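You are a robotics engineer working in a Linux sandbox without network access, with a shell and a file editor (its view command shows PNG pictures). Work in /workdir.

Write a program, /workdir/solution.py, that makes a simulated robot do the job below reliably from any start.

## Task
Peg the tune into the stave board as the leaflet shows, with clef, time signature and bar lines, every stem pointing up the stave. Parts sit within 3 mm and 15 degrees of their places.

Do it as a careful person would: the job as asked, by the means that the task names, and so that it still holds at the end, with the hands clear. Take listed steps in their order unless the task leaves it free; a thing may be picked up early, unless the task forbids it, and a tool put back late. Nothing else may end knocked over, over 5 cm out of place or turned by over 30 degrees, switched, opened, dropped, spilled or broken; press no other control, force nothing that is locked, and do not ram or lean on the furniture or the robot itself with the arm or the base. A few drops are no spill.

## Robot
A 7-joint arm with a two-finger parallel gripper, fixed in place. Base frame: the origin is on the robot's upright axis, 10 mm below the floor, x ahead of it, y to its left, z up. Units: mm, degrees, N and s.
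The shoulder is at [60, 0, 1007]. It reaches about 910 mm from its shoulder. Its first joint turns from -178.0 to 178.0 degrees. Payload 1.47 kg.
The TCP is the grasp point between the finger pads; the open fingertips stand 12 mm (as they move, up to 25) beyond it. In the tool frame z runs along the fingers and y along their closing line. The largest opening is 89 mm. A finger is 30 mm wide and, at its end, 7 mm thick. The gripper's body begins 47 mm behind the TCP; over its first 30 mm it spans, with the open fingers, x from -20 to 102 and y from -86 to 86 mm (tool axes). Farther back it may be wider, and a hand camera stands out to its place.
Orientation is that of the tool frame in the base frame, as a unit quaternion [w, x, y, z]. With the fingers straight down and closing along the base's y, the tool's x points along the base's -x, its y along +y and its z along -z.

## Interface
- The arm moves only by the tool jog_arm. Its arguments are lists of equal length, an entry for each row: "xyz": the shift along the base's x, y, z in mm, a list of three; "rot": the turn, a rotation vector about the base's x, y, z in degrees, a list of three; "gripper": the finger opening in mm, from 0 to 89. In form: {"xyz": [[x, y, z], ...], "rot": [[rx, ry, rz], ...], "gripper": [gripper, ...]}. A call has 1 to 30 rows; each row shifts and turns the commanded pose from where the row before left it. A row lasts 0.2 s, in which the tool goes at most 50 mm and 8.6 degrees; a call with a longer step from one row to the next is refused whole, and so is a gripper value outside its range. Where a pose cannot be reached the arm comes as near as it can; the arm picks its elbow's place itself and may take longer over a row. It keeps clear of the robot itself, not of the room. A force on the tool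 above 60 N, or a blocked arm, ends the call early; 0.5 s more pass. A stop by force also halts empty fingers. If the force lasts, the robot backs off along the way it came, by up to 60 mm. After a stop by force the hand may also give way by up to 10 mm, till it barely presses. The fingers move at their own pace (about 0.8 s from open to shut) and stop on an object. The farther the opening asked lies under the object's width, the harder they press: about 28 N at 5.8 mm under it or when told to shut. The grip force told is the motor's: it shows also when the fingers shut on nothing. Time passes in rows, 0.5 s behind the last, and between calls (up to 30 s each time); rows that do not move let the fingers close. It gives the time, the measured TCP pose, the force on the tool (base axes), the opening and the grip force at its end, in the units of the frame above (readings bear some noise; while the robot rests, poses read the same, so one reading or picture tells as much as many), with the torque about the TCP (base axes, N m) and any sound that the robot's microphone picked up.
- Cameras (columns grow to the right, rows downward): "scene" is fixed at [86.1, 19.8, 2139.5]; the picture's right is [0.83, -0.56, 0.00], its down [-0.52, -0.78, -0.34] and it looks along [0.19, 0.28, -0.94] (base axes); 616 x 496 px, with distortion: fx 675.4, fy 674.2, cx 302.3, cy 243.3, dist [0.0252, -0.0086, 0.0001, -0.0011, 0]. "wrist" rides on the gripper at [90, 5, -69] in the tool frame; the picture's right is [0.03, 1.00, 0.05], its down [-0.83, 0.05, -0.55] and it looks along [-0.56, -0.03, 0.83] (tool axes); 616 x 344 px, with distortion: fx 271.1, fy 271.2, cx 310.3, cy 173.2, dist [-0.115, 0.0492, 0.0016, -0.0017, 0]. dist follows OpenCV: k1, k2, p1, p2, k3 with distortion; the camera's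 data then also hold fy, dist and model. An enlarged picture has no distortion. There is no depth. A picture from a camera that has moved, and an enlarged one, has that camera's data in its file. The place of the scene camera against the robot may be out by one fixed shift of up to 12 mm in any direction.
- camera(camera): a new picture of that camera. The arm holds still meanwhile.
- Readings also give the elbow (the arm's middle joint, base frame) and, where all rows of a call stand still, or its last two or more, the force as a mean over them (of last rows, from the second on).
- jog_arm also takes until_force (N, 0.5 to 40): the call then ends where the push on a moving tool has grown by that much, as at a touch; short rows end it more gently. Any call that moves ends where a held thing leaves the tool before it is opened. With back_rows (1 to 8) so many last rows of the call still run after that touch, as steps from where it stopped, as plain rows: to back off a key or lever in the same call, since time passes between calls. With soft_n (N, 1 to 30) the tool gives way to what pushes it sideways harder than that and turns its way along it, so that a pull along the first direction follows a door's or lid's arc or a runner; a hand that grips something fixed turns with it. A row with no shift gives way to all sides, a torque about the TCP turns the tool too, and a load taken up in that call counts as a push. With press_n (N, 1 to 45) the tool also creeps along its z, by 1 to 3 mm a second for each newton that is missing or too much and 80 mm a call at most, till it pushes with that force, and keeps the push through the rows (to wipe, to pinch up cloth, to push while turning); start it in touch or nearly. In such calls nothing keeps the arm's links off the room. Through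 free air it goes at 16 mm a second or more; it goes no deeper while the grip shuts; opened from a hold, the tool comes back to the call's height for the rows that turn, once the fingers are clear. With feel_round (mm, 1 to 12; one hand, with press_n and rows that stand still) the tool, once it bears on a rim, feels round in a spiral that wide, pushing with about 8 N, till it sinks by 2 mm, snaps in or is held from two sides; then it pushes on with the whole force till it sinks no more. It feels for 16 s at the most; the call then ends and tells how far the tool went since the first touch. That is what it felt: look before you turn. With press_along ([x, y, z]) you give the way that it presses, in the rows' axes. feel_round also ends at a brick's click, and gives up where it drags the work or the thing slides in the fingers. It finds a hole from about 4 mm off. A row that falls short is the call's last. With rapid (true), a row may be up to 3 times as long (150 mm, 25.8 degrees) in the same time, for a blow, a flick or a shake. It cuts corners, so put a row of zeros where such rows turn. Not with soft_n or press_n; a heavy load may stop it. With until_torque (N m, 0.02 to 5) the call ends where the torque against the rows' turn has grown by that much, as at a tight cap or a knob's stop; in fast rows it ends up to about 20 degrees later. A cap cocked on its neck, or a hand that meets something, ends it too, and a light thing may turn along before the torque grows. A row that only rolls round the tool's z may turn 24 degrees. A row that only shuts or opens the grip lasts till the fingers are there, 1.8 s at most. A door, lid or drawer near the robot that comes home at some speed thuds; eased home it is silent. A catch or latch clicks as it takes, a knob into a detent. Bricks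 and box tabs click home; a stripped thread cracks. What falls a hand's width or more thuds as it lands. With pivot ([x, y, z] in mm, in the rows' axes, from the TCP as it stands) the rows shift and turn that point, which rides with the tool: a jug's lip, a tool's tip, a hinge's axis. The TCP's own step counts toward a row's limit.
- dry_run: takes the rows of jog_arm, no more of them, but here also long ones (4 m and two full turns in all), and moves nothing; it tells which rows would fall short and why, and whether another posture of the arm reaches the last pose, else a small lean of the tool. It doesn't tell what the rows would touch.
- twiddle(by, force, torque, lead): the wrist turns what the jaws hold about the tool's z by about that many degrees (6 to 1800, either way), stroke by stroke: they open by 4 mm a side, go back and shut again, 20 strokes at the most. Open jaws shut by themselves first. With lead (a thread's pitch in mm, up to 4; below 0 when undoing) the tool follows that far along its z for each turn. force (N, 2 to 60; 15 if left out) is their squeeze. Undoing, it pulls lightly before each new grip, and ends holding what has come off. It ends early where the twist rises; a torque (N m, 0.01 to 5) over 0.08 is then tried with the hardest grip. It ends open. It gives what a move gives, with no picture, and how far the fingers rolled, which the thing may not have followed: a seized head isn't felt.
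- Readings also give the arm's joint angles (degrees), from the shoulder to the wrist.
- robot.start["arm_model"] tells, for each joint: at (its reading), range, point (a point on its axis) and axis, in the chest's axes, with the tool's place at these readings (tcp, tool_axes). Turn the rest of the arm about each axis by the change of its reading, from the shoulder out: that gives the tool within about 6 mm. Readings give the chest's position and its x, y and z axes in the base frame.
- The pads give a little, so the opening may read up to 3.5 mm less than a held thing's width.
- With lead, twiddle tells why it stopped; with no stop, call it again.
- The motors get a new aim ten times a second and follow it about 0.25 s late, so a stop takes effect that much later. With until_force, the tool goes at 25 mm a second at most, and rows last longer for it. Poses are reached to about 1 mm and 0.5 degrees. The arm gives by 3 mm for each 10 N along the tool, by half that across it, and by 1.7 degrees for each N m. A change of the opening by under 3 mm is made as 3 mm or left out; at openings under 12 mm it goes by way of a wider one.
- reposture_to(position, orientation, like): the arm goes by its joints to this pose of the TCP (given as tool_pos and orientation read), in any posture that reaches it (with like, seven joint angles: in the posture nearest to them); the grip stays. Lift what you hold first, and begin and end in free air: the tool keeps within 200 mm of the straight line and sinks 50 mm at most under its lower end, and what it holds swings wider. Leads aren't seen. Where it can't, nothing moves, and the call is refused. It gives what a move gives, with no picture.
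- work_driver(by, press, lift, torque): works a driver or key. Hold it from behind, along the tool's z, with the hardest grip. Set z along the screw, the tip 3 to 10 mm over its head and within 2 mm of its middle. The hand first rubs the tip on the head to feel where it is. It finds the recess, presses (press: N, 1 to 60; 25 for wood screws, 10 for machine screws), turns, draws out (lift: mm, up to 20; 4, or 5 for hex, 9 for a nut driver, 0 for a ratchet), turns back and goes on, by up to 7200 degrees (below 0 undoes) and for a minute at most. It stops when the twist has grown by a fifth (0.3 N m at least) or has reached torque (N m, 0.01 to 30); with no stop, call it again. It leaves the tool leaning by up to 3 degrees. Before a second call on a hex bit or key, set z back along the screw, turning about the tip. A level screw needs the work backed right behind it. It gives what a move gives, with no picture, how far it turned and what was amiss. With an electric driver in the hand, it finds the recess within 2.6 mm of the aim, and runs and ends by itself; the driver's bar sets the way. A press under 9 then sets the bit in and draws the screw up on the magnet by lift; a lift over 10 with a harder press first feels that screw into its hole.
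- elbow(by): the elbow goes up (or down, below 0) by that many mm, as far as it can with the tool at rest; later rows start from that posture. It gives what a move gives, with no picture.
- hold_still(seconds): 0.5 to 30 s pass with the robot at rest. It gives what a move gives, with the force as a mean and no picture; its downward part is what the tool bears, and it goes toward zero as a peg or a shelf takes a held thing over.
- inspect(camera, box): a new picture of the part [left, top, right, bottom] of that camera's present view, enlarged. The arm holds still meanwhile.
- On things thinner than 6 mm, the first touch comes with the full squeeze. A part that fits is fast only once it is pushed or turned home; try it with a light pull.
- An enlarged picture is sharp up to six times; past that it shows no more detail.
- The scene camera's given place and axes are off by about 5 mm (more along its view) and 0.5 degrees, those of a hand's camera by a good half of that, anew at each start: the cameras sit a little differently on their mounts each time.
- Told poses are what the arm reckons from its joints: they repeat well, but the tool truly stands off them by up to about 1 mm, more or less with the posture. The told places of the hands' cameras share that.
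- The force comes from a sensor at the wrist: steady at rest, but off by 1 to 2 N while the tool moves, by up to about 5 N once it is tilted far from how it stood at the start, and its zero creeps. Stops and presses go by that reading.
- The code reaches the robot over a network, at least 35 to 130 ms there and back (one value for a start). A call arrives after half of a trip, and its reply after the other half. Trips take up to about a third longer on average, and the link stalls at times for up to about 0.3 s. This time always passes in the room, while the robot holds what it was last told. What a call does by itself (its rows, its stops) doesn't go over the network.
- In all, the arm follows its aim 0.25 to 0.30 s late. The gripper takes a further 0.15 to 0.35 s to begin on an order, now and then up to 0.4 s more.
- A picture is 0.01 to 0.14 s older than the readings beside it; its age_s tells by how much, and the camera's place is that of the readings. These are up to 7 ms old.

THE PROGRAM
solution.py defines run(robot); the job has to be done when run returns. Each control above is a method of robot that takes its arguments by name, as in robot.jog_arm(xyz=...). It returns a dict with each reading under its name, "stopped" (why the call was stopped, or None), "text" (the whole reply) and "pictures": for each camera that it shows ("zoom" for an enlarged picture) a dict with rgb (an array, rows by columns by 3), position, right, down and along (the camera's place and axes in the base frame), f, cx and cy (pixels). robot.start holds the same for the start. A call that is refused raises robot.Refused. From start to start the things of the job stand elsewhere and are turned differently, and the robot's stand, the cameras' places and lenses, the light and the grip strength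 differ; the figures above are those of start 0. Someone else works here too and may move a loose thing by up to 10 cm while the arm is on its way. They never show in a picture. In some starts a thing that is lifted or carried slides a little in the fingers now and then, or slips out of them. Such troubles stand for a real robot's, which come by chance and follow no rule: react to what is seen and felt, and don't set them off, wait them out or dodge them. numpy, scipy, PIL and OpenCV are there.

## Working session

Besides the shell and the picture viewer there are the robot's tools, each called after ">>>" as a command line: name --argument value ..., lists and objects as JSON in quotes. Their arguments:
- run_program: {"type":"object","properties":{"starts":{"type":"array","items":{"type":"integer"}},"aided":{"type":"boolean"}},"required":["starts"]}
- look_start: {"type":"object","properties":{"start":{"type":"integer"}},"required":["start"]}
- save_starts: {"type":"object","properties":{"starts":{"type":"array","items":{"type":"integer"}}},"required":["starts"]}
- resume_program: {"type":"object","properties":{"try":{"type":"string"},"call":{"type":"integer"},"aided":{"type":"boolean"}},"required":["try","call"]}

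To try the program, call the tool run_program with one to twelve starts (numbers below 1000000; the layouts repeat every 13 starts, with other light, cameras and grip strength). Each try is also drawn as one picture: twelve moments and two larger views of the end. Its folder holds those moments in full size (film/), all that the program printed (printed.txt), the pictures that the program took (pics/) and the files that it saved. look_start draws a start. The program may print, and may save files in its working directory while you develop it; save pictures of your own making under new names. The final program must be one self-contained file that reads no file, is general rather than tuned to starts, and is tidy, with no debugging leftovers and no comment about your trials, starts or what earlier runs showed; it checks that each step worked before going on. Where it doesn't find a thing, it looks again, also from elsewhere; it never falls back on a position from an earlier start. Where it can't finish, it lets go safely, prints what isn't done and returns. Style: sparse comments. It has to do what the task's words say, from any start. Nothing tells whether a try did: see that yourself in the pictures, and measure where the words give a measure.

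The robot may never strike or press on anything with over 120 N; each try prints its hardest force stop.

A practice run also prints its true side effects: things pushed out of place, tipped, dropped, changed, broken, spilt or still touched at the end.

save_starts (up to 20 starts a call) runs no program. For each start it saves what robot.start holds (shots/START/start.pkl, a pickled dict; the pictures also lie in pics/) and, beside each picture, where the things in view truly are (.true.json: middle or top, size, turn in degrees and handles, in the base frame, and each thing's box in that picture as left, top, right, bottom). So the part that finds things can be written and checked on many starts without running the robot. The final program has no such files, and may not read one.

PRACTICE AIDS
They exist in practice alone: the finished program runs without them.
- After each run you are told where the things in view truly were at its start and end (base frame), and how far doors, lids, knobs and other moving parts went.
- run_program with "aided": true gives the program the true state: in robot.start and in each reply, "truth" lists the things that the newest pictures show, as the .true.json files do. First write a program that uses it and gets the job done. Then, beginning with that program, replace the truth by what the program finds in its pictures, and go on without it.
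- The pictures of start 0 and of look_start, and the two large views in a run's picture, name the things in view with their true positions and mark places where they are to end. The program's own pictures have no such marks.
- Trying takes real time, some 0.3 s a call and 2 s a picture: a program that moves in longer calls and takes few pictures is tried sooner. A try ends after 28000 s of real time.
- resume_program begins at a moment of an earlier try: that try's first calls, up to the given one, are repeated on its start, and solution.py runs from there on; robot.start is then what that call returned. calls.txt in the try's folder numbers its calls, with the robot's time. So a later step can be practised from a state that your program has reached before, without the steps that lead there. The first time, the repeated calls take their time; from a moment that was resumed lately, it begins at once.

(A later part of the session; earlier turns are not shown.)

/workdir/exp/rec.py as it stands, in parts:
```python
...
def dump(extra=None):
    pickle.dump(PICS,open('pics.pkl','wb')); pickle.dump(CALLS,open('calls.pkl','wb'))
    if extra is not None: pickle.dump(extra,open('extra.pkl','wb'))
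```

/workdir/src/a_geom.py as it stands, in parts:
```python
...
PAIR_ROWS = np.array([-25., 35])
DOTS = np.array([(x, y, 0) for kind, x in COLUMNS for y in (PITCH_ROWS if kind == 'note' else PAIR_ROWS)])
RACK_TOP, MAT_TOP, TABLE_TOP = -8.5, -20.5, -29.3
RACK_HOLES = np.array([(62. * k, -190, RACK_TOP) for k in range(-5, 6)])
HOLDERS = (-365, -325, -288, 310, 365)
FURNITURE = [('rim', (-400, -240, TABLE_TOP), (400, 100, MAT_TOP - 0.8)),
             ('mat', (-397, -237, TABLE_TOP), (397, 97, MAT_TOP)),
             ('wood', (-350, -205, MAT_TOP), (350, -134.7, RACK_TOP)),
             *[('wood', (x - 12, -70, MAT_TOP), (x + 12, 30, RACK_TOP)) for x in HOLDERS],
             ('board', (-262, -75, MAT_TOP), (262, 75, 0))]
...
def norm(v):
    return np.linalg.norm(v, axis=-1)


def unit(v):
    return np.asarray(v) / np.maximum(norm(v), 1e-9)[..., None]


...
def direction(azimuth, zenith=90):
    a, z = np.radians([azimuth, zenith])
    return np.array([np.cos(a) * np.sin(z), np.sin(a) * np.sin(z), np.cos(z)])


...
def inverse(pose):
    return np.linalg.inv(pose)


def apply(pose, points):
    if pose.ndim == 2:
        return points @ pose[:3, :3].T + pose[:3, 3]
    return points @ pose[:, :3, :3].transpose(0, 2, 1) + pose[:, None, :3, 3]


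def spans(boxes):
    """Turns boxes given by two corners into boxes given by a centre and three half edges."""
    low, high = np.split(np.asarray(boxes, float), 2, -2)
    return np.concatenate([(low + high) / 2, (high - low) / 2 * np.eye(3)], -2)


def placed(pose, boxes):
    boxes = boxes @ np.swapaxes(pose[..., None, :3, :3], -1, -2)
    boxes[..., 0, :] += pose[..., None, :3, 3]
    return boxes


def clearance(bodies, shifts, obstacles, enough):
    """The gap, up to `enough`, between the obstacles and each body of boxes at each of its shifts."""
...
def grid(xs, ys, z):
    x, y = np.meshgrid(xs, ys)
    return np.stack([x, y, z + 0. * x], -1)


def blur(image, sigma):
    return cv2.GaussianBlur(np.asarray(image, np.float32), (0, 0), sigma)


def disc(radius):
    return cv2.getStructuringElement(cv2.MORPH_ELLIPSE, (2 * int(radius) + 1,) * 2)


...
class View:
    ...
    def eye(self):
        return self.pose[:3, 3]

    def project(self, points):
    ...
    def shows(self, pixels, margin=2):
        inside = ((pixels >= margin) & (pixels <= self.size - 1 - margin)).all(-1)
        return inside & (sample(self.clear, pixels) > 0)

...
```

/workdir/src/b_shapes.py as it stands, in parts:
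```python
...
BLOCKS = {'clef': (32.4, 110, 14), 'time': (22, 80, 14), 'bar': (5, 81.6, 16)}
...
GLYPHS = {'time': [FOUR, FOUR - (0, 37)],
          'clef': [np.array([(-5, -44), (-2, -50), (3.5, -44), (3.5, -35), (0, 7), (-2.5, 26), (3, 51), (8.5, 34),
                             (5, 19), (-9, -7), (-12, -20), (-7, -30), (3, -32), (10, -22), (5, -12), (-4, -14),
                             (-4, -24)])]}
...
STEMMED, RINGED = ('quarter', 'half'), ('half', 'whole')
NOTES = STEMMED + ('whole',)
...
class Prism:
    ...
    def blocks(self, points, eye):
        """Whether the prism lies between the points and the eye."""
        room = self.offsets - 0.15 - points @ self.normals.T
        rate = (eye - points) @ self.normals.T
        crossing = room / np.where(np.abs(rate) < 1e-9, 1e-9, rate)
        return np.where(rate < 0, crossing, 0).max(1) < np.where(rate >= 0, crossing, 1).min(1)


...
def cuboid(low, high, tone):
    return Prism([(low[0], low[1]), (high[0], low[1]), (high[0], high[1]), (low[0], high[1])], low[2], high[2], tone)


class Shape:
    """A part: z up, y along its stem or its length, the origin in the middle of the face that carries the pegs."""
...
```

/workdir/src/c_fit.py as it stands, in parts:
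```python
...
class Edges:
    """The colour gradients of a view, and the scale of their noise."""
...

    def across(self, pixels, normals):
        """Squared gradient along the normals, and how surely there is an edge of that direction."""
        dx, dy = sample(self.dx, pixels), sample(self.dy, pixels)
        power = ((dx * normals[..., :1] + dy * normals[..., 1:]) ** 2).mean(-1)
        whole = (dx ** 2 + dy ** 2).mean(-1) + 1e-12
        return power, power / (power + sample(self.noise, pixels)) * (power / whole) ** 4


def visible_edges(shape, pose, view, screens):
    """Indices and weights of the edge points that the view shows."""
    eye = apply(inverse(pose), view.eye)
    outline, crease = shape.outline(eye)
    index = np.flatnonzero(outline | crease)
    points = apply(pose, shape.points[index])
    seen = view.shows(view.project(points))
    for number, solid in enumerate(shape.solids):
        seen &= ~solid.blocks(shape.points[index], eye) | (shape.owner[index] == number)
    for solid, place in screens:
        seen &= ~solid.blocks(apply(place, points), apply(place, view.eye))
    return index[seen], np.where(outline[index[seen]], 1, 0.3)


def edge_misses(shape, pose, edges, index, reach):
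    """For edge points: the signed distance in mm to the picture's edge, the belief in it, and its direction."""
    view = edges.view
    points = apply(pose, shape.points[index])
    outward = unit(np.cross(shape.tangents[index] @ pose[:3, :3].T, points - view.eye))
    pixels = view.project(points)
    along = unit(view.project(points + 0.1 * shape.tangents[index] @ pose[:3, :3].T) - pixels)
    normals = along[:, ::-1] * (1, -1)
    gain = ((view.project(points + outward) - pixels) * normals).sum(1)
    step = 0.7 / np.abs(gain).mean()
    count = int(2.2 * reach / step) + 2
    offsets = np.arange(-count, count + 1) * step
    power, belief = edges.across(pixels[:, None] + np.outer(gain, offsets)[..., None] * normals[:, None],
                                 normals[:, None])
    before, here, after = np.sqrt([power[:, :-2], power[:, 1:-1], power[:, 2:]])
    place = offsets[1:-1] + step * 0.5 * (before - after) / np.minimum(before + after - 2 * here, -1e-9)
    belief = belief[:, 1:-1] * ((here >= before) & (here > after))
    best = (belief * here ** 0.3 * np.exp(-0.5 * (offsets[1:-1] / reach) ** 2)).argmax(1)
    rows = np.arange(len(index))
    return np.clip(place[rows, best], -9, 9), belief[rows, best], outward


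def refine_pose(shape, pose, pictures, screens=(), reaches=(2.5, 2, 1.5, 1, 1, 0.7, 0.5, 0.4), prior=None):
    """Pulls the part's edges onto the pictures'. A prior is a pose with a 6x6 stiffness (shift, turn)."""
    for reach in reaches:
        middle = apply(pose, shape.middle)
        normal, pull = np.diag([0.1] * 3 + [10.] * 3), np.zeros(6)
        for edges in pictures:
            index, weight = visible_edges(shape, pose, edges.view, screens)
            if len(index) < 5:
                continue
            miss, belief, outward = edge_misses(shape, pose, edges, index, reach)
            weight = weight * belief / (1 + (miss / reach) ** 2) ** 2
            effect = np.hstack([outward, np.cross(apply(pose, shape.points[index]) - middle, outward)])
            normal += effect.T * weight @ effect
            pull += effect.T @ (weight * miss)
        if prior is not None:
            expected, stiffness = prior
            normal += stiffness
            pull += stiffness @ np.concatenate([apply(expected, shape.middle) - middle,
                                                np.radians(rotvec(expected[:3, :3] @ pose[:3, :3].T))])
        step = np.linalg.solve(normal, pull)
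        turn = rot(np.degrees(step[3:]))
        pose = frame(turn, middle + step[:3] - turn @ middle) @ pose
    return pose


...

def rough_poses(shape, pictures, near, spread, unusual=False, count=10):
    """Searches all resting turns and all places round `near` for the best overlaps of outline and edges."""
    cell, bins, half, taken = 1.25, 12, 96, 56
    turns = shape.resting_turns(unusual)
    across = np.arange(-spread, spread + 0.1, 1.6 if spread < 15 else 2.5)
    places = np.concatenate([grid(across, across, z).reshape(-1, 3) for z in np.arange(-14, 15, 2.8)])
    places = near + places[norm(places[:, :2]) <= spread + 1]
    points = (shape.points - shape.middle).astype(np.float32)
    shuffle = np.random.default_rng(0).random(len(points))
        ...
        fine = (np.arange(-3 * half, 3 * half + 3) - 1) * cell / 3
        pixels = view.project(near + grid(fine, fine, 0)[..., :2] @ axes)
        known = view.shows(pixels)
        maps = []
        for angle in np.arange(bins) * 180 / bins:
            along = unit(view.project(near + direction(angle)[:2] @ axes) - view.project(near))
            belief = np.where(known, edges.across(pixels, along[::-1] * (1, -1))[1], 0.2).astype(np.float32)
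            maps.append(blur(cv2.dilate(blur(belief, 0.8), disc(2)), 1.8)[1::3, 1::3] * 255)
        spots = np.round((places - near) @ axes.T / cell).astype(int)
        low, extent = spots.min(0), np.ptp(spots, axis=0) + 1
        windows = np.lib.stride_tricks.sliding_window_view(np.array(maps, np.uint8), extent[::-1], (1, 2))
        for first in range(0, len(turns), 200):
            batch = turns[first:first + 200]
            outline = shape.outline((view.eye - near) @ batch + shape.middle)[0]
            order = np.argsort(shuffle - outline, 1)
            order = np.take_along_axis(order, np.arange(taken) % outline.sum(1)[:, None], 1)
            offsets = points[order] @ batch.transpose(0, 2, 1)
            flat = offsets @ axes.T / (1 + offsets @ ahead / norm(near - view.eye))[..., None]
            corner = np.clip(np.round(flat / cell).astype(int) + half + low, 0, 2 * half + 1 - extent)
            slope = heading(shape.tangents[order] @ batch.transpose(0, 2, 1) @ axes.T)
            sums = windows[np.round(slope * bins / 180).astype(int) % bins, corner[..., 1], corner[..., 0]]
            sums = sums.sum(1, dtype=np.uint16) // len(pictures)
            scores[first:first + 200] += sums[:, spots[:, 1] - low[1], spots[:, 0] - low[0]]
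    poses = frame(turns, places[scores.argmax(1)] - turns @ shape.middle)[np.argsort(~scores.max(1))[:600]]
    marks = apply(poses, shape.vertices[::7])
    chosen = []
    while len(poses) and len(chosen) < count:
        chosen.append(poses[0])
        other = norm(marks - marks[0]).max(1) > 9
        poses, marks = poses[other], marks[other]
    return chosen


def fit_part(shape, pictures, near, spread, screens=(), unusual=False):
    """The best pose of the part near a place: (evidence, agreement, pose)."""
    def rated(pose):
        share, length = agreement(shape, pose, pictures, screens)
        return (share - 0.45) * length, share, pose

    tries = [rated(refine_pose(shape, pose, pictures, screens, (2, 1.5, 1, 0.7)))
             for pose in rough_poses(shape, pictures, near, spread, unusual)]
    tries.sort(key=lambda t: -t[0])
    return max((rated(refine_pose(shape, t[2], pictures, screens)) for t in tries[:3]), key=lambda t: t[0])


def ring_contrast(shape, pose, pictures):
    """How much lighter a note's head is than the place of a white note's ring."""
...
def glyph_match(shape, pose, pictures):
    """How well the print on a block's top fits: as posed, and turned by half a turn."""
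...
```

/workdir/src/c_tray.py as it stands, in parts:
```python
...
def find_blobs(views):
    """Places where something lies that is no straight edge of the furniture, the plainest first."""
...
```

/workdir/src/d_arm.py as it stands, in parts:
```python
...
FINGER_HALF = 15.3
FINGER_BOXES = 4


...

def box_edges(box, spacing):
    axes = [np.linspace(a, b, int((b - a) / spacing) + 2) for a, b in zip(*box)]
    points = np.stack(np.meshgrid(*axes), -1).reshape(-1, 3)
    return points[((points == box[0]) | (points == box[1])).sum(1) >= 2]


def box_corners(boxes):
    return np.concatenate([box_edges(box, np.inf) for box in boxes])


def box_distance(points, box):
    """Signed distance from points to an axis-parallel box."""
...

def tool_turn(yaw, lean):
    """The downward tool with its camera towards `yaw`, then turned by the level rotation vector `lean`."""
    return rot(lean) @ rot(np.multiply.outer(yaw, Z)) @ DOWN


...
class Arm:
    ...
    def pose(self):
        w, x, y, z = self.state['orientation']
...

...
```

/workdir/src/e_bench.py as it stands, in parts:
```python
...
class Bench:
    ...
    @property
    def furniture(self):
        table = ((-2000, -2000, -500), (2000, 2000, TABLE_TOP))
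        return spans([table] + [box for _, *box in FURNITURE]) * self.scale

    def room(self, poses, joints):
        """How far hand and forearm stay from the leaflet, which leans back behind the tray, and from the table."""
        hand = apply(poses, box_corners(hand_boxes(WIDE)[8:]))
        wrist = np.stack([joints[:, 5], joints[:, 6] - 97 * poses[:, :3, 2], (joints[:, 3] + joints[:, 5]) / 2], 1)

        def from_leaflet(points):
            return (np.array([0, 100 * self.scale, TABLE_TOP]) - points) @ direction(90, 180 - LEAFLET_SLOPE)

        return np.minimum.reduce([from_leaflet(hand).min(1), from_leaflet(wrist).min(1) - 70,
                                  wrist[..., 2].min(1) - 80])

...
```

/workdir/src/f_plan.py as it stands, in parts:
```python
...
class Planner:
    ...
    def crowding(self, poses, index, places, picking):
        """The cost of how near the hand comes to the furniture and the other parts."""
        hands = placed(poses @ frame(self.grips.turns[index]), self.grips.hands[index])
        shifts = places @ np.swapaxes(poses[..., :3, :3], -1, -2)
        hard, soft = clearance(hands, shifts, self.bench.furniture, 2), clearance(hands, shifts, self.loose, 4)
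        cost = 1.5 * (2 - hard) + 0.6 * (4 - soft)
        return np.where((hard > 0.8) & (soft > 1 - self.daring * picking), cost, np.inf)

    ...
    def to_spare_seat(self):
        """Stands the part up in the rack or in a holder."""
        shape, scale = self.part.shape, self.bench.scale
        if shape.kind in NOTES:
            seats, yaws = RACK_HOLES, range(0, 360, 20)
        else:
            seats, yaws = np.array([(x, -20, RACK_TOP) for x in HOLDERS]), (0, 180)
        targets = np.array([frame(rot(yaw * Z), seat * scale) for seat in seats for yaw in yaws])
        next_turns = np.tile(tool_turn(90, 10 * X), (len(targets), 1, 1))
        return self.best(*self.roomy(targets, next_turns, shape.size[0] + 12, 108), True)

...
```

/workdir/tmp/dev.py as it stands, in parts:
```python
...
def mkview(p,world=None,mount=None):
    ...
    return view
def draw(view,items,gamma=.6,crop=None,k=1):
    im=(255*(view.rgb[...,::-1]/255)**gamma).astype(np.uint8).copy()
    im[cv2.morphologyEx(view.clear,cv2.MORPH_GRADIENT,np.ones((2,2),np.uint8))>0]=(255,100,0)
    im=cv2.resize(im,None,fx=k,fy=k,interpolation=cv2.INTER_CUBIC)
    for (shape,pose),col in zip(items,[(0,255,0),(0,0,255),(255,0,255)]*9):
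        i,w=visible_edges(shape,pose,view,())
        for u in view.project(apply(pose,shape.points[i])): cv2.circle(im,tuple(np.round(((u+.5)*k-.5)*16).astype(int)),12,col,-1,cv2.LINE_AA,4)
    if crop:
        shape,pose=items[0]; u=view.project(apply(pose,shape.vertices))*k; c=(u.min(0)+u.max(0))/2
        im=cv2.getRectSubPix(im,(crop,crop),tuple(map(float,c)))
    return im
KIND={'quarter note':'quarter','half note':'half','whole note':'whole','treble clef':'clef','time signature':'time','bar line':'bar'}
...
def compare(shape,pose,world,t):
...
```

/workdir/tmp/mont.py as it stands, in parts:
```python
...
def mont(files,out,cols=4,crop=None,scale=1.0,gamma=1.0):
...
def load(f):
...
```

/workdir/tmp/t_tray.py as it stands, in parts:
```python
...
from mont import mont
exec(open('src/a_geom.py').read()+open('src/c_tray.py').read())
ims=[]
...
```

```bash
cd /workdir; grep -h -E 'q3|None|trouble|REFUSED|stopped' runs/009_start*/log.txt | sed 's/.*\] //' | sort | uniq -c; grep -c repo runs/009_start*/log.txt | tr '\n' ' '
cat > tmp/t_all.py <<'E'
import os; os.environ['OMP_NUM_THREADS']=os.environ['OPENBLAS_NUM_THREADS']='1'
exec(open('/workdir/tmp/dev.py').read()); cv2.setNumThreads(1)
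for st in sys.argv[1:]:
    ps=load(f'runs/009_start{st}/pics.pkl'); world,s=ps[-1]['world'],ps[-1]['scale']
    things=list({tuple(t['centre']):t for p in ps for t in p['truth'] if t['name'] in KIND}.values())
    cs=apply(inverse(world),np.array([t['centre'] for t in things]))
    places,scores=find_blobs([mkview(p) for p in ps if p['tag']=='survey'])
    d=norm((places[:,None]-cs)[...,:2])
    print(st,len(things),'true',sorted((round(float(scores[d[:,k]<34].max(initial=0)),2),t['name'][:2]) for k,t in enumerate(things))[:5],'false',[(round(float(v),2),*p[:2].astype(int).tolist()) for p,v in zip(places[d.min(1)>45],scores[d.min(1)>45])][:5],flush=True)
E
python3 tmp/t_all.py 1 2 6 7 > tmp/o1 & python3 tmp/t_all.py 8 9 10 12 17 > tmp/o2; wait; cat tmp/o1 tmp/o2
```

```text
      1    #107 REFUSED reposture_to it found no way there; nothing moved
      1    #113 REFUSED reposture_to it found no way there; nothing moved
      1    #52 REFUSED reposture_to it found no way there; nothing moved
      2 210
     27 q3 q3 q3 q4 h5 h4 q3 q5 q4 q4 w3
runs/009_start1/log.txt:12 runs/009_start10/log.txt:7 runs/009_start12/log.txt:9 runs/009_start17/log.txt:11 runs/009_start2/log.txt:7 runs/009_start6/log.txt:11 runs/009_start7/log.txt:7 runs/009_start8/log.txt:8 runs/009_start9/log.txt:12 1 16 true [(0.0, 'ba'), (0.0, 'ba'), (0.15, 'ba'), (0.51, 'tr'), (0.55, 'qu')] false [(0.67, 294, -70), (0.46, 90, -284), (0.37, 346, -68), (0.34, -44, -304), (0.33, -232, -272)]
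2 16 true [(0.0, 'ba'), (0.0, 'ba'), (0.0, 'tr'), (0.7, 'ba'), (0.7, 'qu')] false [(0.75, 306, 26), (0.72, 308, -72), (0.48, -268, -70), (0.46, -302, -68), (0.36, 312, -278)]
6 16 true [(0.0, 'ba'), (0.0, 'ba'), (0.45, 'qu'), (0.5, 'tr'), (0.57, 'qu')] false [(0.89, 306, 26), (0.75, 306, -68), (0.46, 362, 22), (0.41, -74, -272), (0.41, -72, -324)]
7 16 true [(0.0, 'ba'), (0.0, 'ba'), (0.52, 'tr'), (0.69, 'ba'), (0.72, 'ha')] false [(0.45, 228, -278), (0.39, -340, -68), (0.38, 322, -276), (0.35, -258, -68), (0.34, 74, -298)]
8 16 true [(0.0, 'ba'), (0.0, 'ba'), (0.19, 'ba'), (0.51, 'qu'), (0.52, 'tr')] false [(0.67, 296, -70), (0.53, 74, -286), (0.43, 314, -276), (0.35, -348, -72), (0.3, 236, -268)]
9 16 true [(0.18, 'ba'), (0.18, 'ba'), (0.38, 'ba'), (0.47, 'qu'), (0.47, 'tr')] false [(0.66, 288, -70), (0.49, 90, -276), (0.43, 52, -296), (0.41, 338, 20), (0.39, 202, -290)]
10 16 true [(0.0, 'ba'), (0.0, 'ba'), (0.0, 'ba'), (0.46, 'tr'), (0.58, 'wh')] false [(0.67, 292, -72), (0.4, -288, -64), (0.28, -340, 12), (0.26, -290, -176), (0.26, 114, -176)]
12 16 true [(0.0, 'ba'), (0.31, 'ba'), (0.5, 'tr'), (0.61, 'ba'), (0.64, 'wh')] false [(0.85, 306, 26), (0.78, 310, -76), (0.68, 358, -66), (0.6, -322, -280), (0.59, -270, -66)]
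17 16 true [(0.0, 'ba'), (0.0, 'ba'), (0.0, 'ba'), (0.51, 'tr'), (0.67, 'qu')] false [(0.75, 308, -72), (0.66, 308, 30), (0.49, -270, -68), (0.42, -306, -70), (0.41, -366, -74)]
```

```bash
cd /workdir && cat > tmp/t_all.py <<'E'
import os; os.environ['OMP_NUM_THREADS']=os.environ['OPENBLAS_NUM_THREADS']='1'
exec(open('/workdir/tmp/dev.py').read()); cv2.setNumThreads(1)
for st in sys.argv[1:]:
    ps=load(f'runs/009_start{st}/pics.pkl'); world,s=ps[-1]['world'],ps[-1]['scale']
    things=list({tuple(t['centre']):t for p in ps for t in p['truth'] if t['name'] in KIND}.values())
    screens=[(cuboid(np.array(lo)*s,np.array(hi)*s,n),np.eye(4)) for n,lo,hi in FURNITURE[1:]]
    shapes={k:Shape(k,s) for k in NOTES+tuple(BLOCKS)}; out=[]
    for i in range(24):
        q=[p for p in ps if p['tag'][0]=='spot' and p['tag'][1]==i]
        if not q: continue
        c=q[0]['tag'][2]; pics=[Edges(mkview(p)) for p in q]
        for k,shp in shapes.items():
            t0=time.time(); ev,sh,pose=fit_part(shp,pics,c,14 if k in NOTES else 34,screens)
            err=min((norm(d),abs(t)) for d,t,_ in (compare(shp,pose,world,t) for t in things if KIND[t['name']]==k))
            extra=ring_contrast(shp,pose,pics) if k in NOTES else max(glyph_match(shp,pose,pics)) if k in GLYPHS else 0
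            out.append(dict(st=st,i=i,kind=k,ev=ev,sh=sh,pose=pose,err=err,extra=extra,t=time.time()-t0,c=c,s=s,n=len(q)))
    pickle.dump(out,open(f'tmp/all_{st}.pkl','wb'))
E
time (python3 tmp/t_all.py 12 9 > tmp/o1 2>&1 & python3 tmp/t_all.py 10 17 > tmp/o2 2>&1; wait); cat tmp/o1 tmp/o2
```

```text
real	8m16.174s
user	16m8.883s
sys	0m11.652s
```

```bash
cd /workdir && cat > tmp/t_all2.py <<'E'
exec(open('/workdir/tmp/dev.py').read())
R=[r for f in sorted(glob.glob('tmp/all_*.pkl')) for r in pickle.load(open(f,'rb'))]
print('time',{k:round(np.mean([r['t'] for r in R if r['kind']==k]),1) for k in NOTES+tuple(BLOCKS)})
def support(r):
    furn=spans([((-2000,-2000,-500),(2000,2000,TABLE_TOP))]+[b for _,*b in FURNITURE])*r['s']
    return clearance(placed(r['pose'][None],Shape(r['kind'],r['s']).boxes),np.zeros((1,1,3)),furn,20)[0,0]
for k in NOTES+tuple(BLOCKS):
    rs=[r for r in R if r['kind']==k]
    tone=lambda r:(r['extra']>.4 if k in RINGED else r['extra']<.4 if k=='quarter' else True)
    good=sorted([r for r in rs if r['err'][0]<3 and r['err'][1]<6],key=lambda r:r['sh']); bad=sorted([r for r in rs if not(r['err'][0]<3 and r['err'][1]<6) and tone(r)],key=lambda r:-r['sh'])
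    f=lambda r:'%s/%d %.2f ev%d x%.1f sup%.1f e%d,%d;'%(r['st'],r['i'],r['sh'],r['ev'],r['extra'],support(r),*r['err'])
    print(k,len(good),len({(r['st'],*(r['pose'][:2,3]/8).round()) for r in good}),'sup',np.percentile([support(r) for r in good],[0,50,100]),'\n  good',*map(f,good[:6]),'\n  bad',*map(f,bad[:9]))
E
python3 tmp/t_all2.py
```

```text
time {'quarter': np.float64(1.7), 'half': np.float64(1.7), 'whole': np.float64(1.4), 'clef': np.float64(1.8), 'time': np.float64(1.7), 'bar': np.float64(1.7)}
quarter 29 29 sup [-9.56 -0.47  0.59] 
  good 9/9 0.56 ev11 x0.0 sup-3.8 e1,0; 12/8 0.59 ev10 x-0.0 sup-3.5 e1,1; 12/15 0.65 ev14 x0.1 sup-3.6 e2,0; 17/18 0.67 ev22 x0.0 sup-0.4 e0,0; 17/20 0.68 ev22 x0.0 sup-0.7 e0,0; 10/15 0.68 ev22 x0.0 sup-0.1 e0,0; 
  bad 17/6 0.62 ev11 x0.0 sup-5.6 e3,2; 17/8 0.61 ev10 x-0.0 sup-7.2 e3,2; 12/16 0.60 ev9 x0.0 sup-6.3 e3,3; 12/19 0.58 ev0 x0.0 sup-15.3 e123,105; 9/14 0.57 ev4 x0.0 sup-9.7 e108,95; 17/12 0.56 ev7 x-0.0 sup-7.4 e274,14; 9/16 0.56 ev7 x-0.1 sup-10.6 e61,1; 17/19 0.55 ev4 x0.0 sup-5.9 e108,79; 17/17 0.52 ev0 x0.0 sup-15.0 e111,14;
half 8 8 sup [-2.84 -0.38  0.12] 
  good 9/10 0.62 ev17 x1.4 sup-2.8 e1,1; 12/11 0.63 ev18 x1.5 sup-2.8 e1,0; 9/12 0.69 ev27 x1.5 sup-0.3 e0,0; 10/16 0.71 ev30 x1.3 sup-0.3 e0,1; 10/12 0.73 ev29 x0.9 sup0.1 e1,0; 17/10 0.75 ev34 x1.6 sup-0.4 e0,0; 
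  bad 10/18 0.56 ev11 x1.2 sup-4.6 e245,89; 9/16 0.53 ev8 x1.5 sup-1.7 e100,89; 17/19 0.52 ev8 x1.4 sup-1.8 e313,12; 10/21 0.51 ev5 x0.5 sup-6.9 e27,10; 12/20 0.48 ev3 x1.3 sup0.4 e236,89; 17/12 0.29 ev-8 x0.5 sup-13.4 e100,2; 9/3 0.00 ev0 x1.0 sup-15.6 e142,2;
whole 4 4 sup [0.24 0.38 0.69] 
  good 10/18 0.76 ev23 x1.2 sup0.2 e1,0; 12/20 0.76 ev24 x1.3 sup0.4 e0,0; 9/16 0.79 ev26 x1.5 sup0.3 e0,0; 17/19 0.80 ev27 x1.4 sup0.7 e0,0; 
  bad 17/14 0.76 ev24 x1.6 sup-0.1 e328,13; 9/10 0.74 ev22 x1.4 sup-0.1 e134,89; 12/17 0.71 ev20 x1.6 sup-0.8 e477,89; 17/10 0.68 ev18 x1.6 sup-0.4 e639,89; 9/12 0.68 ev18 x1.5 sup-0.1 e547,89; 12/11 0.68 ev17 x1.5 sup-0.2 e230,89; 10/12 0.67 ev15 x0.8 sup0.3 e371,178; 10/16 0.63 ev13 x1.4 sup-0.3 e263,89; 9/23 0.56 ev2 x0.8 sup-8.3 e709,98;
clef 4 4 sup [-9.88 -9.53 -9.14] 
  good 9/3 0.88 ev62 x0.9 sup-9.3 e0,1; 12/3 0.88 ev62 x0.9 sup-9.7 e0,0; 17/3 0.89 ev69 x0.9 sup-9.9 e0,0; 10/3 0.90 ev63 x0.9 sup-9.1 e0,0; 
  bad 9/21 0.80 ev8 x0.5 sup-16.6 e69,15; 12/21 0.70 ev19 x0.2 sup-14.3 e95,2; 17/9 0.69 ev23 x0.3 sup-14.9 e693,0; 17/5 0.68 ev20 x0.2 sup-18.8 e179,34; 12/19 0.67 ev14 x0.3 sup-14.5 e78,1; 10/21 0.65 ev23 x0.2 sup-13.8 e190,1; 17/17 0.65 ev13 x0.3 sup-14.9 e76,0; 17/19 0.65 ev30 x0.0 sup-4.1 e269,10; 9/17 0.65 ev22 x0.2 sup-12.6 e358,25;
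time 7 4 sup [-0.2   0.03  0.46] 
  good 10/8 0.83 ev41 x0.9 sup-0.2 e0,0; 9/8 0.84 ev42 x0.8 sup-0.1 e0,0; 17/12 0.84 ev45 x0.8 sup0.0 e0,0; 17/9 0.85 ev46 x0.9 sup0.5 e0,0; 12/12 0.85 ev40 x0.9 sup-0.2 e0,0; 12/10 0.87 ev48 x0.9 sup0.0 e0,0; 
  bad 12/2 0.80 ev11 x0.5 sup-10.8 e200,1; 12/19 0.76 ev8 x0.3 sup-12.1 e737,1; 9/21 0.67 ev12 x0.2 sup-12.0 e746,9; 9/0 0.65 ev12 x0.1 sup-11.5 e70,7; 12/0 0.64 ev13 x0.0 sup-14.2 e168,17; 9/4 0.64 ev13 x0.1 sup-12.1 e747,12; 17/2 0.63 ev11 x0.6 sup-16.9 e95,25; 9/2 0.63 ev12 x0.6 sup-11.5 e140,0; 10/2 0.62 ev10 x0.6 sup-13.6 e128,19;
bar 14 11 sup [-10.05  -1.89   0.45] 
  good 10/19 0.65 ev20 x0.0 sup-2.4 e2,2; 12/1 0.70 ev26 x0.0 sup-1.1 e1,1; 12/4 0.70 ev28 x0.0 sup-1.3 e0,0; 10/3 0.72 ev30 x0.0 sup-0.3 e0,0; 12/2 0.75 ev31 x0.0 sup-10.1 e0,1; 9/23 0.76 ev33 x0.0 sup0.5 e0,0; 
  bad 12/17 0.89 ev20 x0.0 sup-7.2 e85,86; 10/23 0.87 ev19 x0.0 sup-12.0 e174,7; 17/7 0.80 ev16 x0.0 sup-13.1 e183,29; 12/11 0.70 ev12 x0.0 sup-9.7 e181,18; 10/13 0.68 ev24 x0.0 sup-6.4 e227,21; 9/19 0.67 ev22 x0.0 sup-6.6 e295,22; 17/0 0.66 ev17 x0.0 sup-5.2 e26,87; 10/0 0.65 ev17 x0.0 sup-4.0 e16,91; 9/11 0.64 ev19 x0.0 sup-6.7 e204,20;
```

```bash
cd /workdir && cat > tmp/t_all3.py <<'E'
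exec(open('/workdir/tmp/dev.py').read())
R=[r for f in sorted(glob.glob('tmp/all_*.pkl')) for r in pickle.load(open(f,'rb'))]; D={}; ims=[]
for a in sys.argv[1:]:
    st,i,k=a.split('/'); r=[r for r in R if r['st']==st and r['i']==int(i) and r['kind'][0]==k][0]
    if st not in D: D[st]=load(f'runs/009_start{st}/pics.pkl')
    print(a,r['c'],apply(r['pose'],7*Z),r['pose'][2,:3])
    for p in [p for p in D[st] if p['tag'][0]=='spot' and p['tag'][1]==int(i)]: ims.append(draw(mkview(p),[(Shape(r['kind'],r['s']),r['pose'])],crop=260,k=1.6))
mont(ims,'tmp/m1.png',6)
E
python3 tmp/t_all3.py 9/9/q 12/8/q 17/6/q 17/8/q 12/16/q 9/10/h
```

```text
9/9/q [-136.  -232.   -12.5] [-137.28 -230.52  -17.17] [-0.98 -0.14 -0.14]
12/8/q [ 114.  -214.   -12.5] [ 115.21 -211.71  -10.58] [-1.   -0.09 -0.02]
17/6/q [-390.  -190.   -12.5] [-390.65 -188.76  -10.77] [-0.99 -0.13  0.04]
17/8/q [ 120.  -124.   -12.5] [ 115.86 -122.31  -10.91] [-0.99 -0.16  0.04]
12/16/q [-286.    46.   -12.5] [-290.64   47.56  -11.38] [-0.99 -0.14 -0.06]
9/10/h [-240.  -104.   -12.5] [-238.32 -103.51   -9.96] [-1.   -0.08 -0.03]
```

View /workdir/tmp/m1.png

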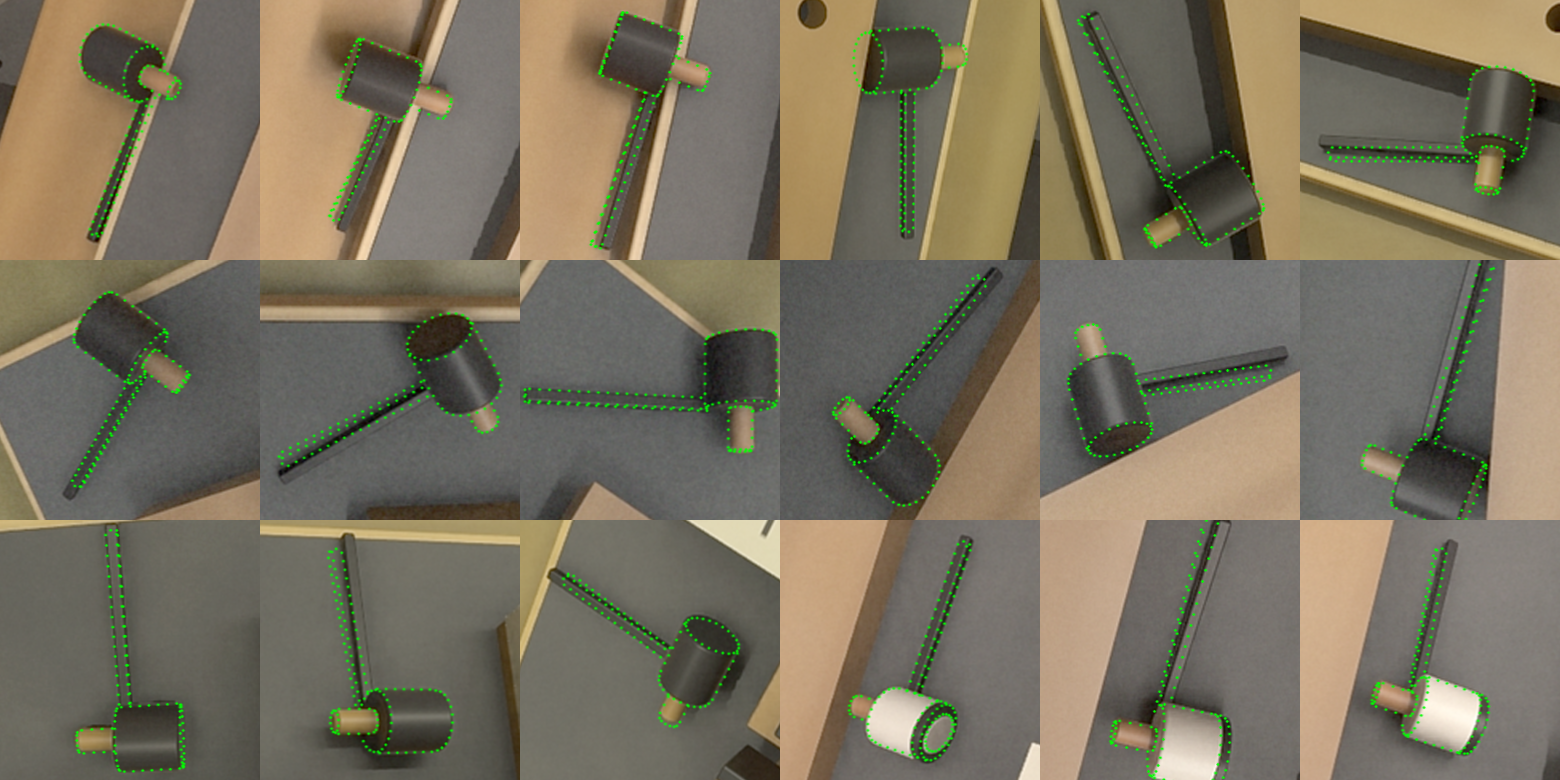

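```bash
cd /workdir && python3 - <<'E'
s=open('src/b_shapes.py').read()
s+='''

class Furniture:
    """The table and the kit's fixed boards at their true size."""

    def __init__(self, scale):
        table = ((-2000, -2000, -500), (2000, 2000, TABLE_TOP))
        self.corners = np.array([table] + [box for _, *box in FURNITURE]) * scale
        self.boxes = spans(self.corners)
        self.holes = np.concatenate([DOTS, RACK_HOLES, *(HOLDERS + y * Y for y in PAIR_ROWS - PAIR_ROWS.mean())]) * scale

    def distance(self, points):
        """Signed distance from points to the furniture, with its holes taken as filled."""
        out = np.maximum(self.corners[:, 0] - points[:, None], points[:, None] - self.corners[:, 1])
        return out.max(2).min(1)

    def hides(self, points, eye):
        crossings = (self.corners - points[:, None, None]) / (eye - points + 1e-9)[:, None, None]
        enters, leaves = crossings.min(2).max(2), crossings.max(2).min(2)
        return ((enters < leaves) & (enters > 0)).any(1)

    def pegged(self, shape, pose):
        """Which edge points of a part belong to a peg that stands in a hole."""
        tips = apply(pose, shape.pegs - shape.peg_length * Z)
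        offsets = tips[:, None] - self.holes
        inside = ((norm(offsets[..., :2]) < 3) & (offsets[..., 2] < 0)).any(1) & (pose[2, 2] > 0.8)
        return np.concatenate([np.zeros(len(shape.solids) - len(tips), bool), inside])[shape.owner]

    def gap(self, shape, pose):
        return self.distance(apply(pose, shape.points[~self.pegged(shape, pose)])).min()
'''
open('src/b_shapes.py','w').write(s)

s=open('src/a_geom.py').read()
s=s.replace("HOLDERS = (-365, -325, -288, 310, 365)","HOLDERS = np.array([(x, -20, RACK_TOP) for x in (-365, -325, -288, 310, 365)])")
s=s.replace("for x in HOLDERS],","for x in HOLDERS[:, 0]],")
open('src/a_geom.py','w').write(s)
s=open('src/f_plan.py').read()
s=s.replace("np.array([(x, -20, RACK_TOP) for x in HOLDERS]), (0, 180)","HOLDERS, (0, 180)").replace("self.bench.furniture, 2)","self.bench.furniture.boxes, 2)")
open('src/f_plan.py','w').write(s)
s=open('src/e_bench.py').read()
i,j=s.index("        table = ((-2000"),s.index("    def room(")
s=s[:i]+"        return Furniture(self.scale)\n\n"+s[j:]
open('src/e_bench.py','w').write(s)
s=open('src/d_arm.py').read()
i,j=s.index("def box_edges("),s.index("def tool_turn(")
s=s[:i]+'''def box_corners(boxes):
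    return np.array([corner for box in boxes for corner in itertools.product(*zip(*box))])


'''+s[j:]
s=s.replace("FINGER_BOXES = 4\n","")
open('src/d_arm.py','w').write(s)

s=open('src/c_fit.py').read()
s=s.replace('''    for solid, place in screens:
        seen &= ~solid.blocks(apply(place, points), apply(place, view.eye))
''','''    sunk = furniture.distance(points) < 0
    seen &= ~np.where(sunk, furniture.pegged(shape, pose)[index], furniture.hides(points, view.eye))
''')
s=s.replace("screens=()","furniture").replace("screens","furniture")
s=s.replace('''        if prior is not None:
''','''        points = apply(pose, shape.points[~furniture.pegged(shape, pose)])
        depths = -furniture.distance(points) - 0.6
        points, depths = points[depths > 0], depths[depths > 0]
        outward = unit(np.stack([furniture.distance(points + 0.1 * axis) - furniture.distance(points)
                                 for axis in (X, Y, Z)], 1))
        effect = np.hstack([outward, np.cross(points - middle, outward)])
        normal += effect.T @ effect
        pull += effect.T @ np.minimum(depths, 2)
        if prior is not None:
''')
old=s[s.index("        view = edges.view\n        ahead = unit(near - view.eye)"):s.index("        spots = np.round(")]
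s=s.replace(old,'''        view = edges.view
        ahead, axes, maps = edges.by_direction(near, cell, half, bins)
''').replace("np.array(maps, np.uint8), extent","maps, extent")
s=s.replace('''** 2

    def across(''','''** 2
        self.sorted = {}

    def across(''')
s=s.replace('''(power / whole) ** 4

''','''(power / whole) ** 4

    def by_direction(self, near, cell, half, bins):
        """Coarse maps of the edges of each direction, on a plane through `near` that faces the camera."""
        view = self.view
        if tuple(near) not in self.sorted:
            ahead = unit(near - view.eye)
            right = unit(np.cross(view.pose[:3, 1], ahead))
            axes = np.array([right, np.cross(ahead, right)])
            fine = (np.arange(-3 * half, 3 * half + 3) - 1) * cell / 3
            pixels = view.project(near + grid(fine, fine, 0)[..., :2] @ axes)
            known = view.shows(pixels)
            maps = []
            for angle in np.arange(bins) * 180 / bins:
                along = unit(view.project(near + direction(angle)[:2] @ axes) - view.project(near))
                belief = np.full(known.shape, 0.2, np.float32)
                belief[known] = self.across(pixels[known], (along[::-1] * (1, -1)).astype(np.float32))[1]
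                maps.append(blur(cv2.dilate(blur(belief, 0.8), disc(2)), 1.8)[1::3, 1::3] * 255)
            self.sorted[tuple(near)] = ahead, axes, np.array(maps, np.uint8)
        return self.sorted[tuple(near)]

''')
s=s.replace("def rough_poses(shape, pictures, near, spread, unusual=False, count=10):","def rough_poses(shape, pictures, near, spread, furniture, unusual, count=8):")
s=s.replace('''    marks = apply(poses, shape.vertices[::7])
''','''    depths = -furniture.distance(apply(poses, shape.solids[0].vertices).reshape(-1, 3)).reshape(len(poses), -1)
    poses = poses[np.argsort(depths.max(1) > 5, kind='stable')]
    marks = apply(poses, shape.vertices[::7])
''')
s=s.replace("rough_poses(shape, pictures, near, spread, unusual)]","rough_poses(shape, pictures, near, spread, furniture, unusual)]")
s=s.replace('''        return (share - 0.45) * length, share, pose
''','''        gap = furniture.gap(shape, pose)
        share -= 0.08 * max(-gap - 1.3, 0) + 0.03 * max(gap - 2, 0)
        return (share - 0.45) * length, share, pose
''')
open('src/c_fit.py','w').write(s)
E
sed -i 's/screens=\[.*/screens=Furniture(s)/' tmp/t_all.py
sed -i 's/i,w=visible_edges(shape,pose,view,())/i,w=visible_edges(shape,pose,view,Furniture(shape.scale))/' tmp/dev.py
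python3 - <<'E'
s=open('/workdir/tmp/t_all2.py').read()
i,j=s.index("    furn=spans"),s.index("for k in NOTES+tuple(BLOCKS):\n    rs")
s=s[:i]+"    return Furniture(r['s']).gap(Shape(r['kind'],r['s']),r['pose'])\n"+s[j:]
s=s.replace("good[:6]","good[:4]").replace("bad[:9]","bad[:6]")
open('/workdir/tmp/t_all2.py','w').write(s)
E
time (python3 tmp/t_all.py 12 9 > tmp/o1 2>&1 & python3 tmp/t_all.py 10 17 > tmp/o2 2>&1; wait); cat tmp/o1 tmp/o2; python3 tmp/t_all2.py
```

```text
time {'quarter': np.float64(1.3), 'half': np.float64(0.7), 'whole': np.float64(0.3), 'clef': np.float64(0.8), 'time': np.float64(0.7), 'bar': np.float64(0.7)}
quarter 32 32 sup [-0.76  0.1   0.8 ] 
  good 12/8 0.63 ev17 x-0.0 sup-0.7 e0,0; 9/9 0.64 ev17 x0.0 sup-0.6 e0,1; 12/15 0.65 ev19 x0.0 sup-0.8 e1,0; 17/8 0.67 ev22 x0.0 sup-0.1 e0,1; 
  bad 10/21 0.45 ev0 x-0.0 sup-1.0 e80,72; 17/4 0.42 ev-2 x-0.0 sup-0.2 e122,79; 17/19 0.42 ev-2 x0.0 sup-0.8 e106,70; 17/17 0.41 ev-4 x-0.0 sup-0.8 e117,82; 12/4 0.38 ev-6 x-0.0 sup0.1 e124,167; 17/1 0.37 ev-8 x0.2 sup-0.4 e182,91;
half 8 8 sup [-0.33  0.24  0.49] 
  good 9/12 0.69 ev27 x1.5 sup0.3 e0,0; 12/11 0.70 ev29 x1.4 sup-0.3 e0,0; 9/10 0.72 ev31 x1.4 sup0.2 e0,0; 10/12 0.73 ev29 x0.9 sup0.2 e1,0; 
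  bad 17/19 0.52 ev8 x1.4 sup-0.5 e313,12; 9/16 0.51 ev7 x1.5 sup0.5 e133,89; 10/18 0.50 ev5 x1.2 sup0.4 e243,89; 12/20 0.48 ev3 x1.3 sup0.6 e236,89; 9/8 0.28 ev-20 x0.8 sup2.1 e180,19; 12/7 0.26 ev-21 x0.6 sup1.7 e180,74;
whole 4 4 sup [0.37 0.59 0.91] 
  good 10/18 0.76 ev23 x1.2 sup0.4 e1,0; 12/20 0.76 ev24 x1.3 sup0.7 e0,0; 9/16 0.79 ev26 x1.5 sup0.5 e0,0; 17/19 0.80 ev27 x1.4 sup0.9 e0,0; 
  bad 17/14 0.76 ev24 x1.6 sup0.4 e328,13; 9/10 0.74 ev22 x1.4 sup0.6 e134,89; 12/17 0.71 ev20 x1.6 sup-0.2 e477,89; 17/10 0.68 ev18 x1.6 sup0.5 e639,89; 9/12 0.68 ev18 x1.5 sup0.5 e547,89; 12/11 0.68 ev17 x1.5 sup0.4 e230,89;
clef 4 4 sup [2.59 2.99 3.79] 
  good 12/3 0.83 ev54 x0.9 sup3.8 e0,0; 9/3 0.85 ev59 x0.9 sup2.8 e0,1; 10/3 0.87 ev58 x0.9 sup3.1 e0,0; 17/3 0.88 ev66 x0.9 sup2.6 e0,0; 
  bad 12/18 0.52 ev10 x0.0 sup-0.6 e362,18; 17/19 0.51 ev9 x0.0 sup-1.2 e268,28; 10/6 0.51 ev11 x0.0 sup0.3 e14,179; 17/11 0.49 ev5 x0.0 sup0.7 e433,6; 9/5 0.49 ev6 x0.0 sup-0.4 e12,179; 17/21 0.49 ev6 x0.0 sup0.4 e18,179;
time 7 4 sup [0.01 0.23 0.66] 
  good 10/8 0.83 ev41 x0.9 sup0.0 e0,0; 9/8 0.84 ev42 x0.8 sup0.1 e0,0; 17/12 0.84 ev45 x0.8 sup0.2 e0,0; 17/9 0.85 ev46 x0.9 sup0.7 e0,0; 
  bad 10/2 0.52 ev9 x0.0 sup-0.9 e135,91; 9/2 0.51 ev8 x0.0 sup-0.7 e142,89; 17/2 0.47 ev2 x0.4 sup-0.7 e111,22; 12/23 0.47 ev1 x0.5 sup-0.6 e184,15; 17/1 0.46 ev1 x0.0 sup0.2 e110,92; 12/8 0.46 ev1 x0.6 sup-1.1 e440,35;
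bar 17 13 sup [-1.02  0.21  0.87] 
  good 17/17 0.61 ev17 x0.0 sup-1.0 e2,0; 10/19 0.66 ev22 x0.0 sup-0.6 e1,1; 12/1 0.68 ev25 x0.0 sup-0.7 e1,1; 12/4 0.70 ev29 x0.0 sup-0.4 e0,0; 
  bad 10/13 0.62 ev17 x0.0 sup-1.5 e229,19; 17/16 0.59 ev15 x0.0 sup-0.6 e4,0; 9/19 0.56 ev11 x0.0 sup-1.4 e295,20; 9/12 0.54 ev9 x0.0 sup-1.2 e171,23; 10/23 0.52 ev7 x0.0 sup-0.5 e176,2; 12/15 0.52 ev8 x0.0 sup2.0 e223,19;
real	3m40.869s
user	7m1.158s
sys	0m11.041s
```

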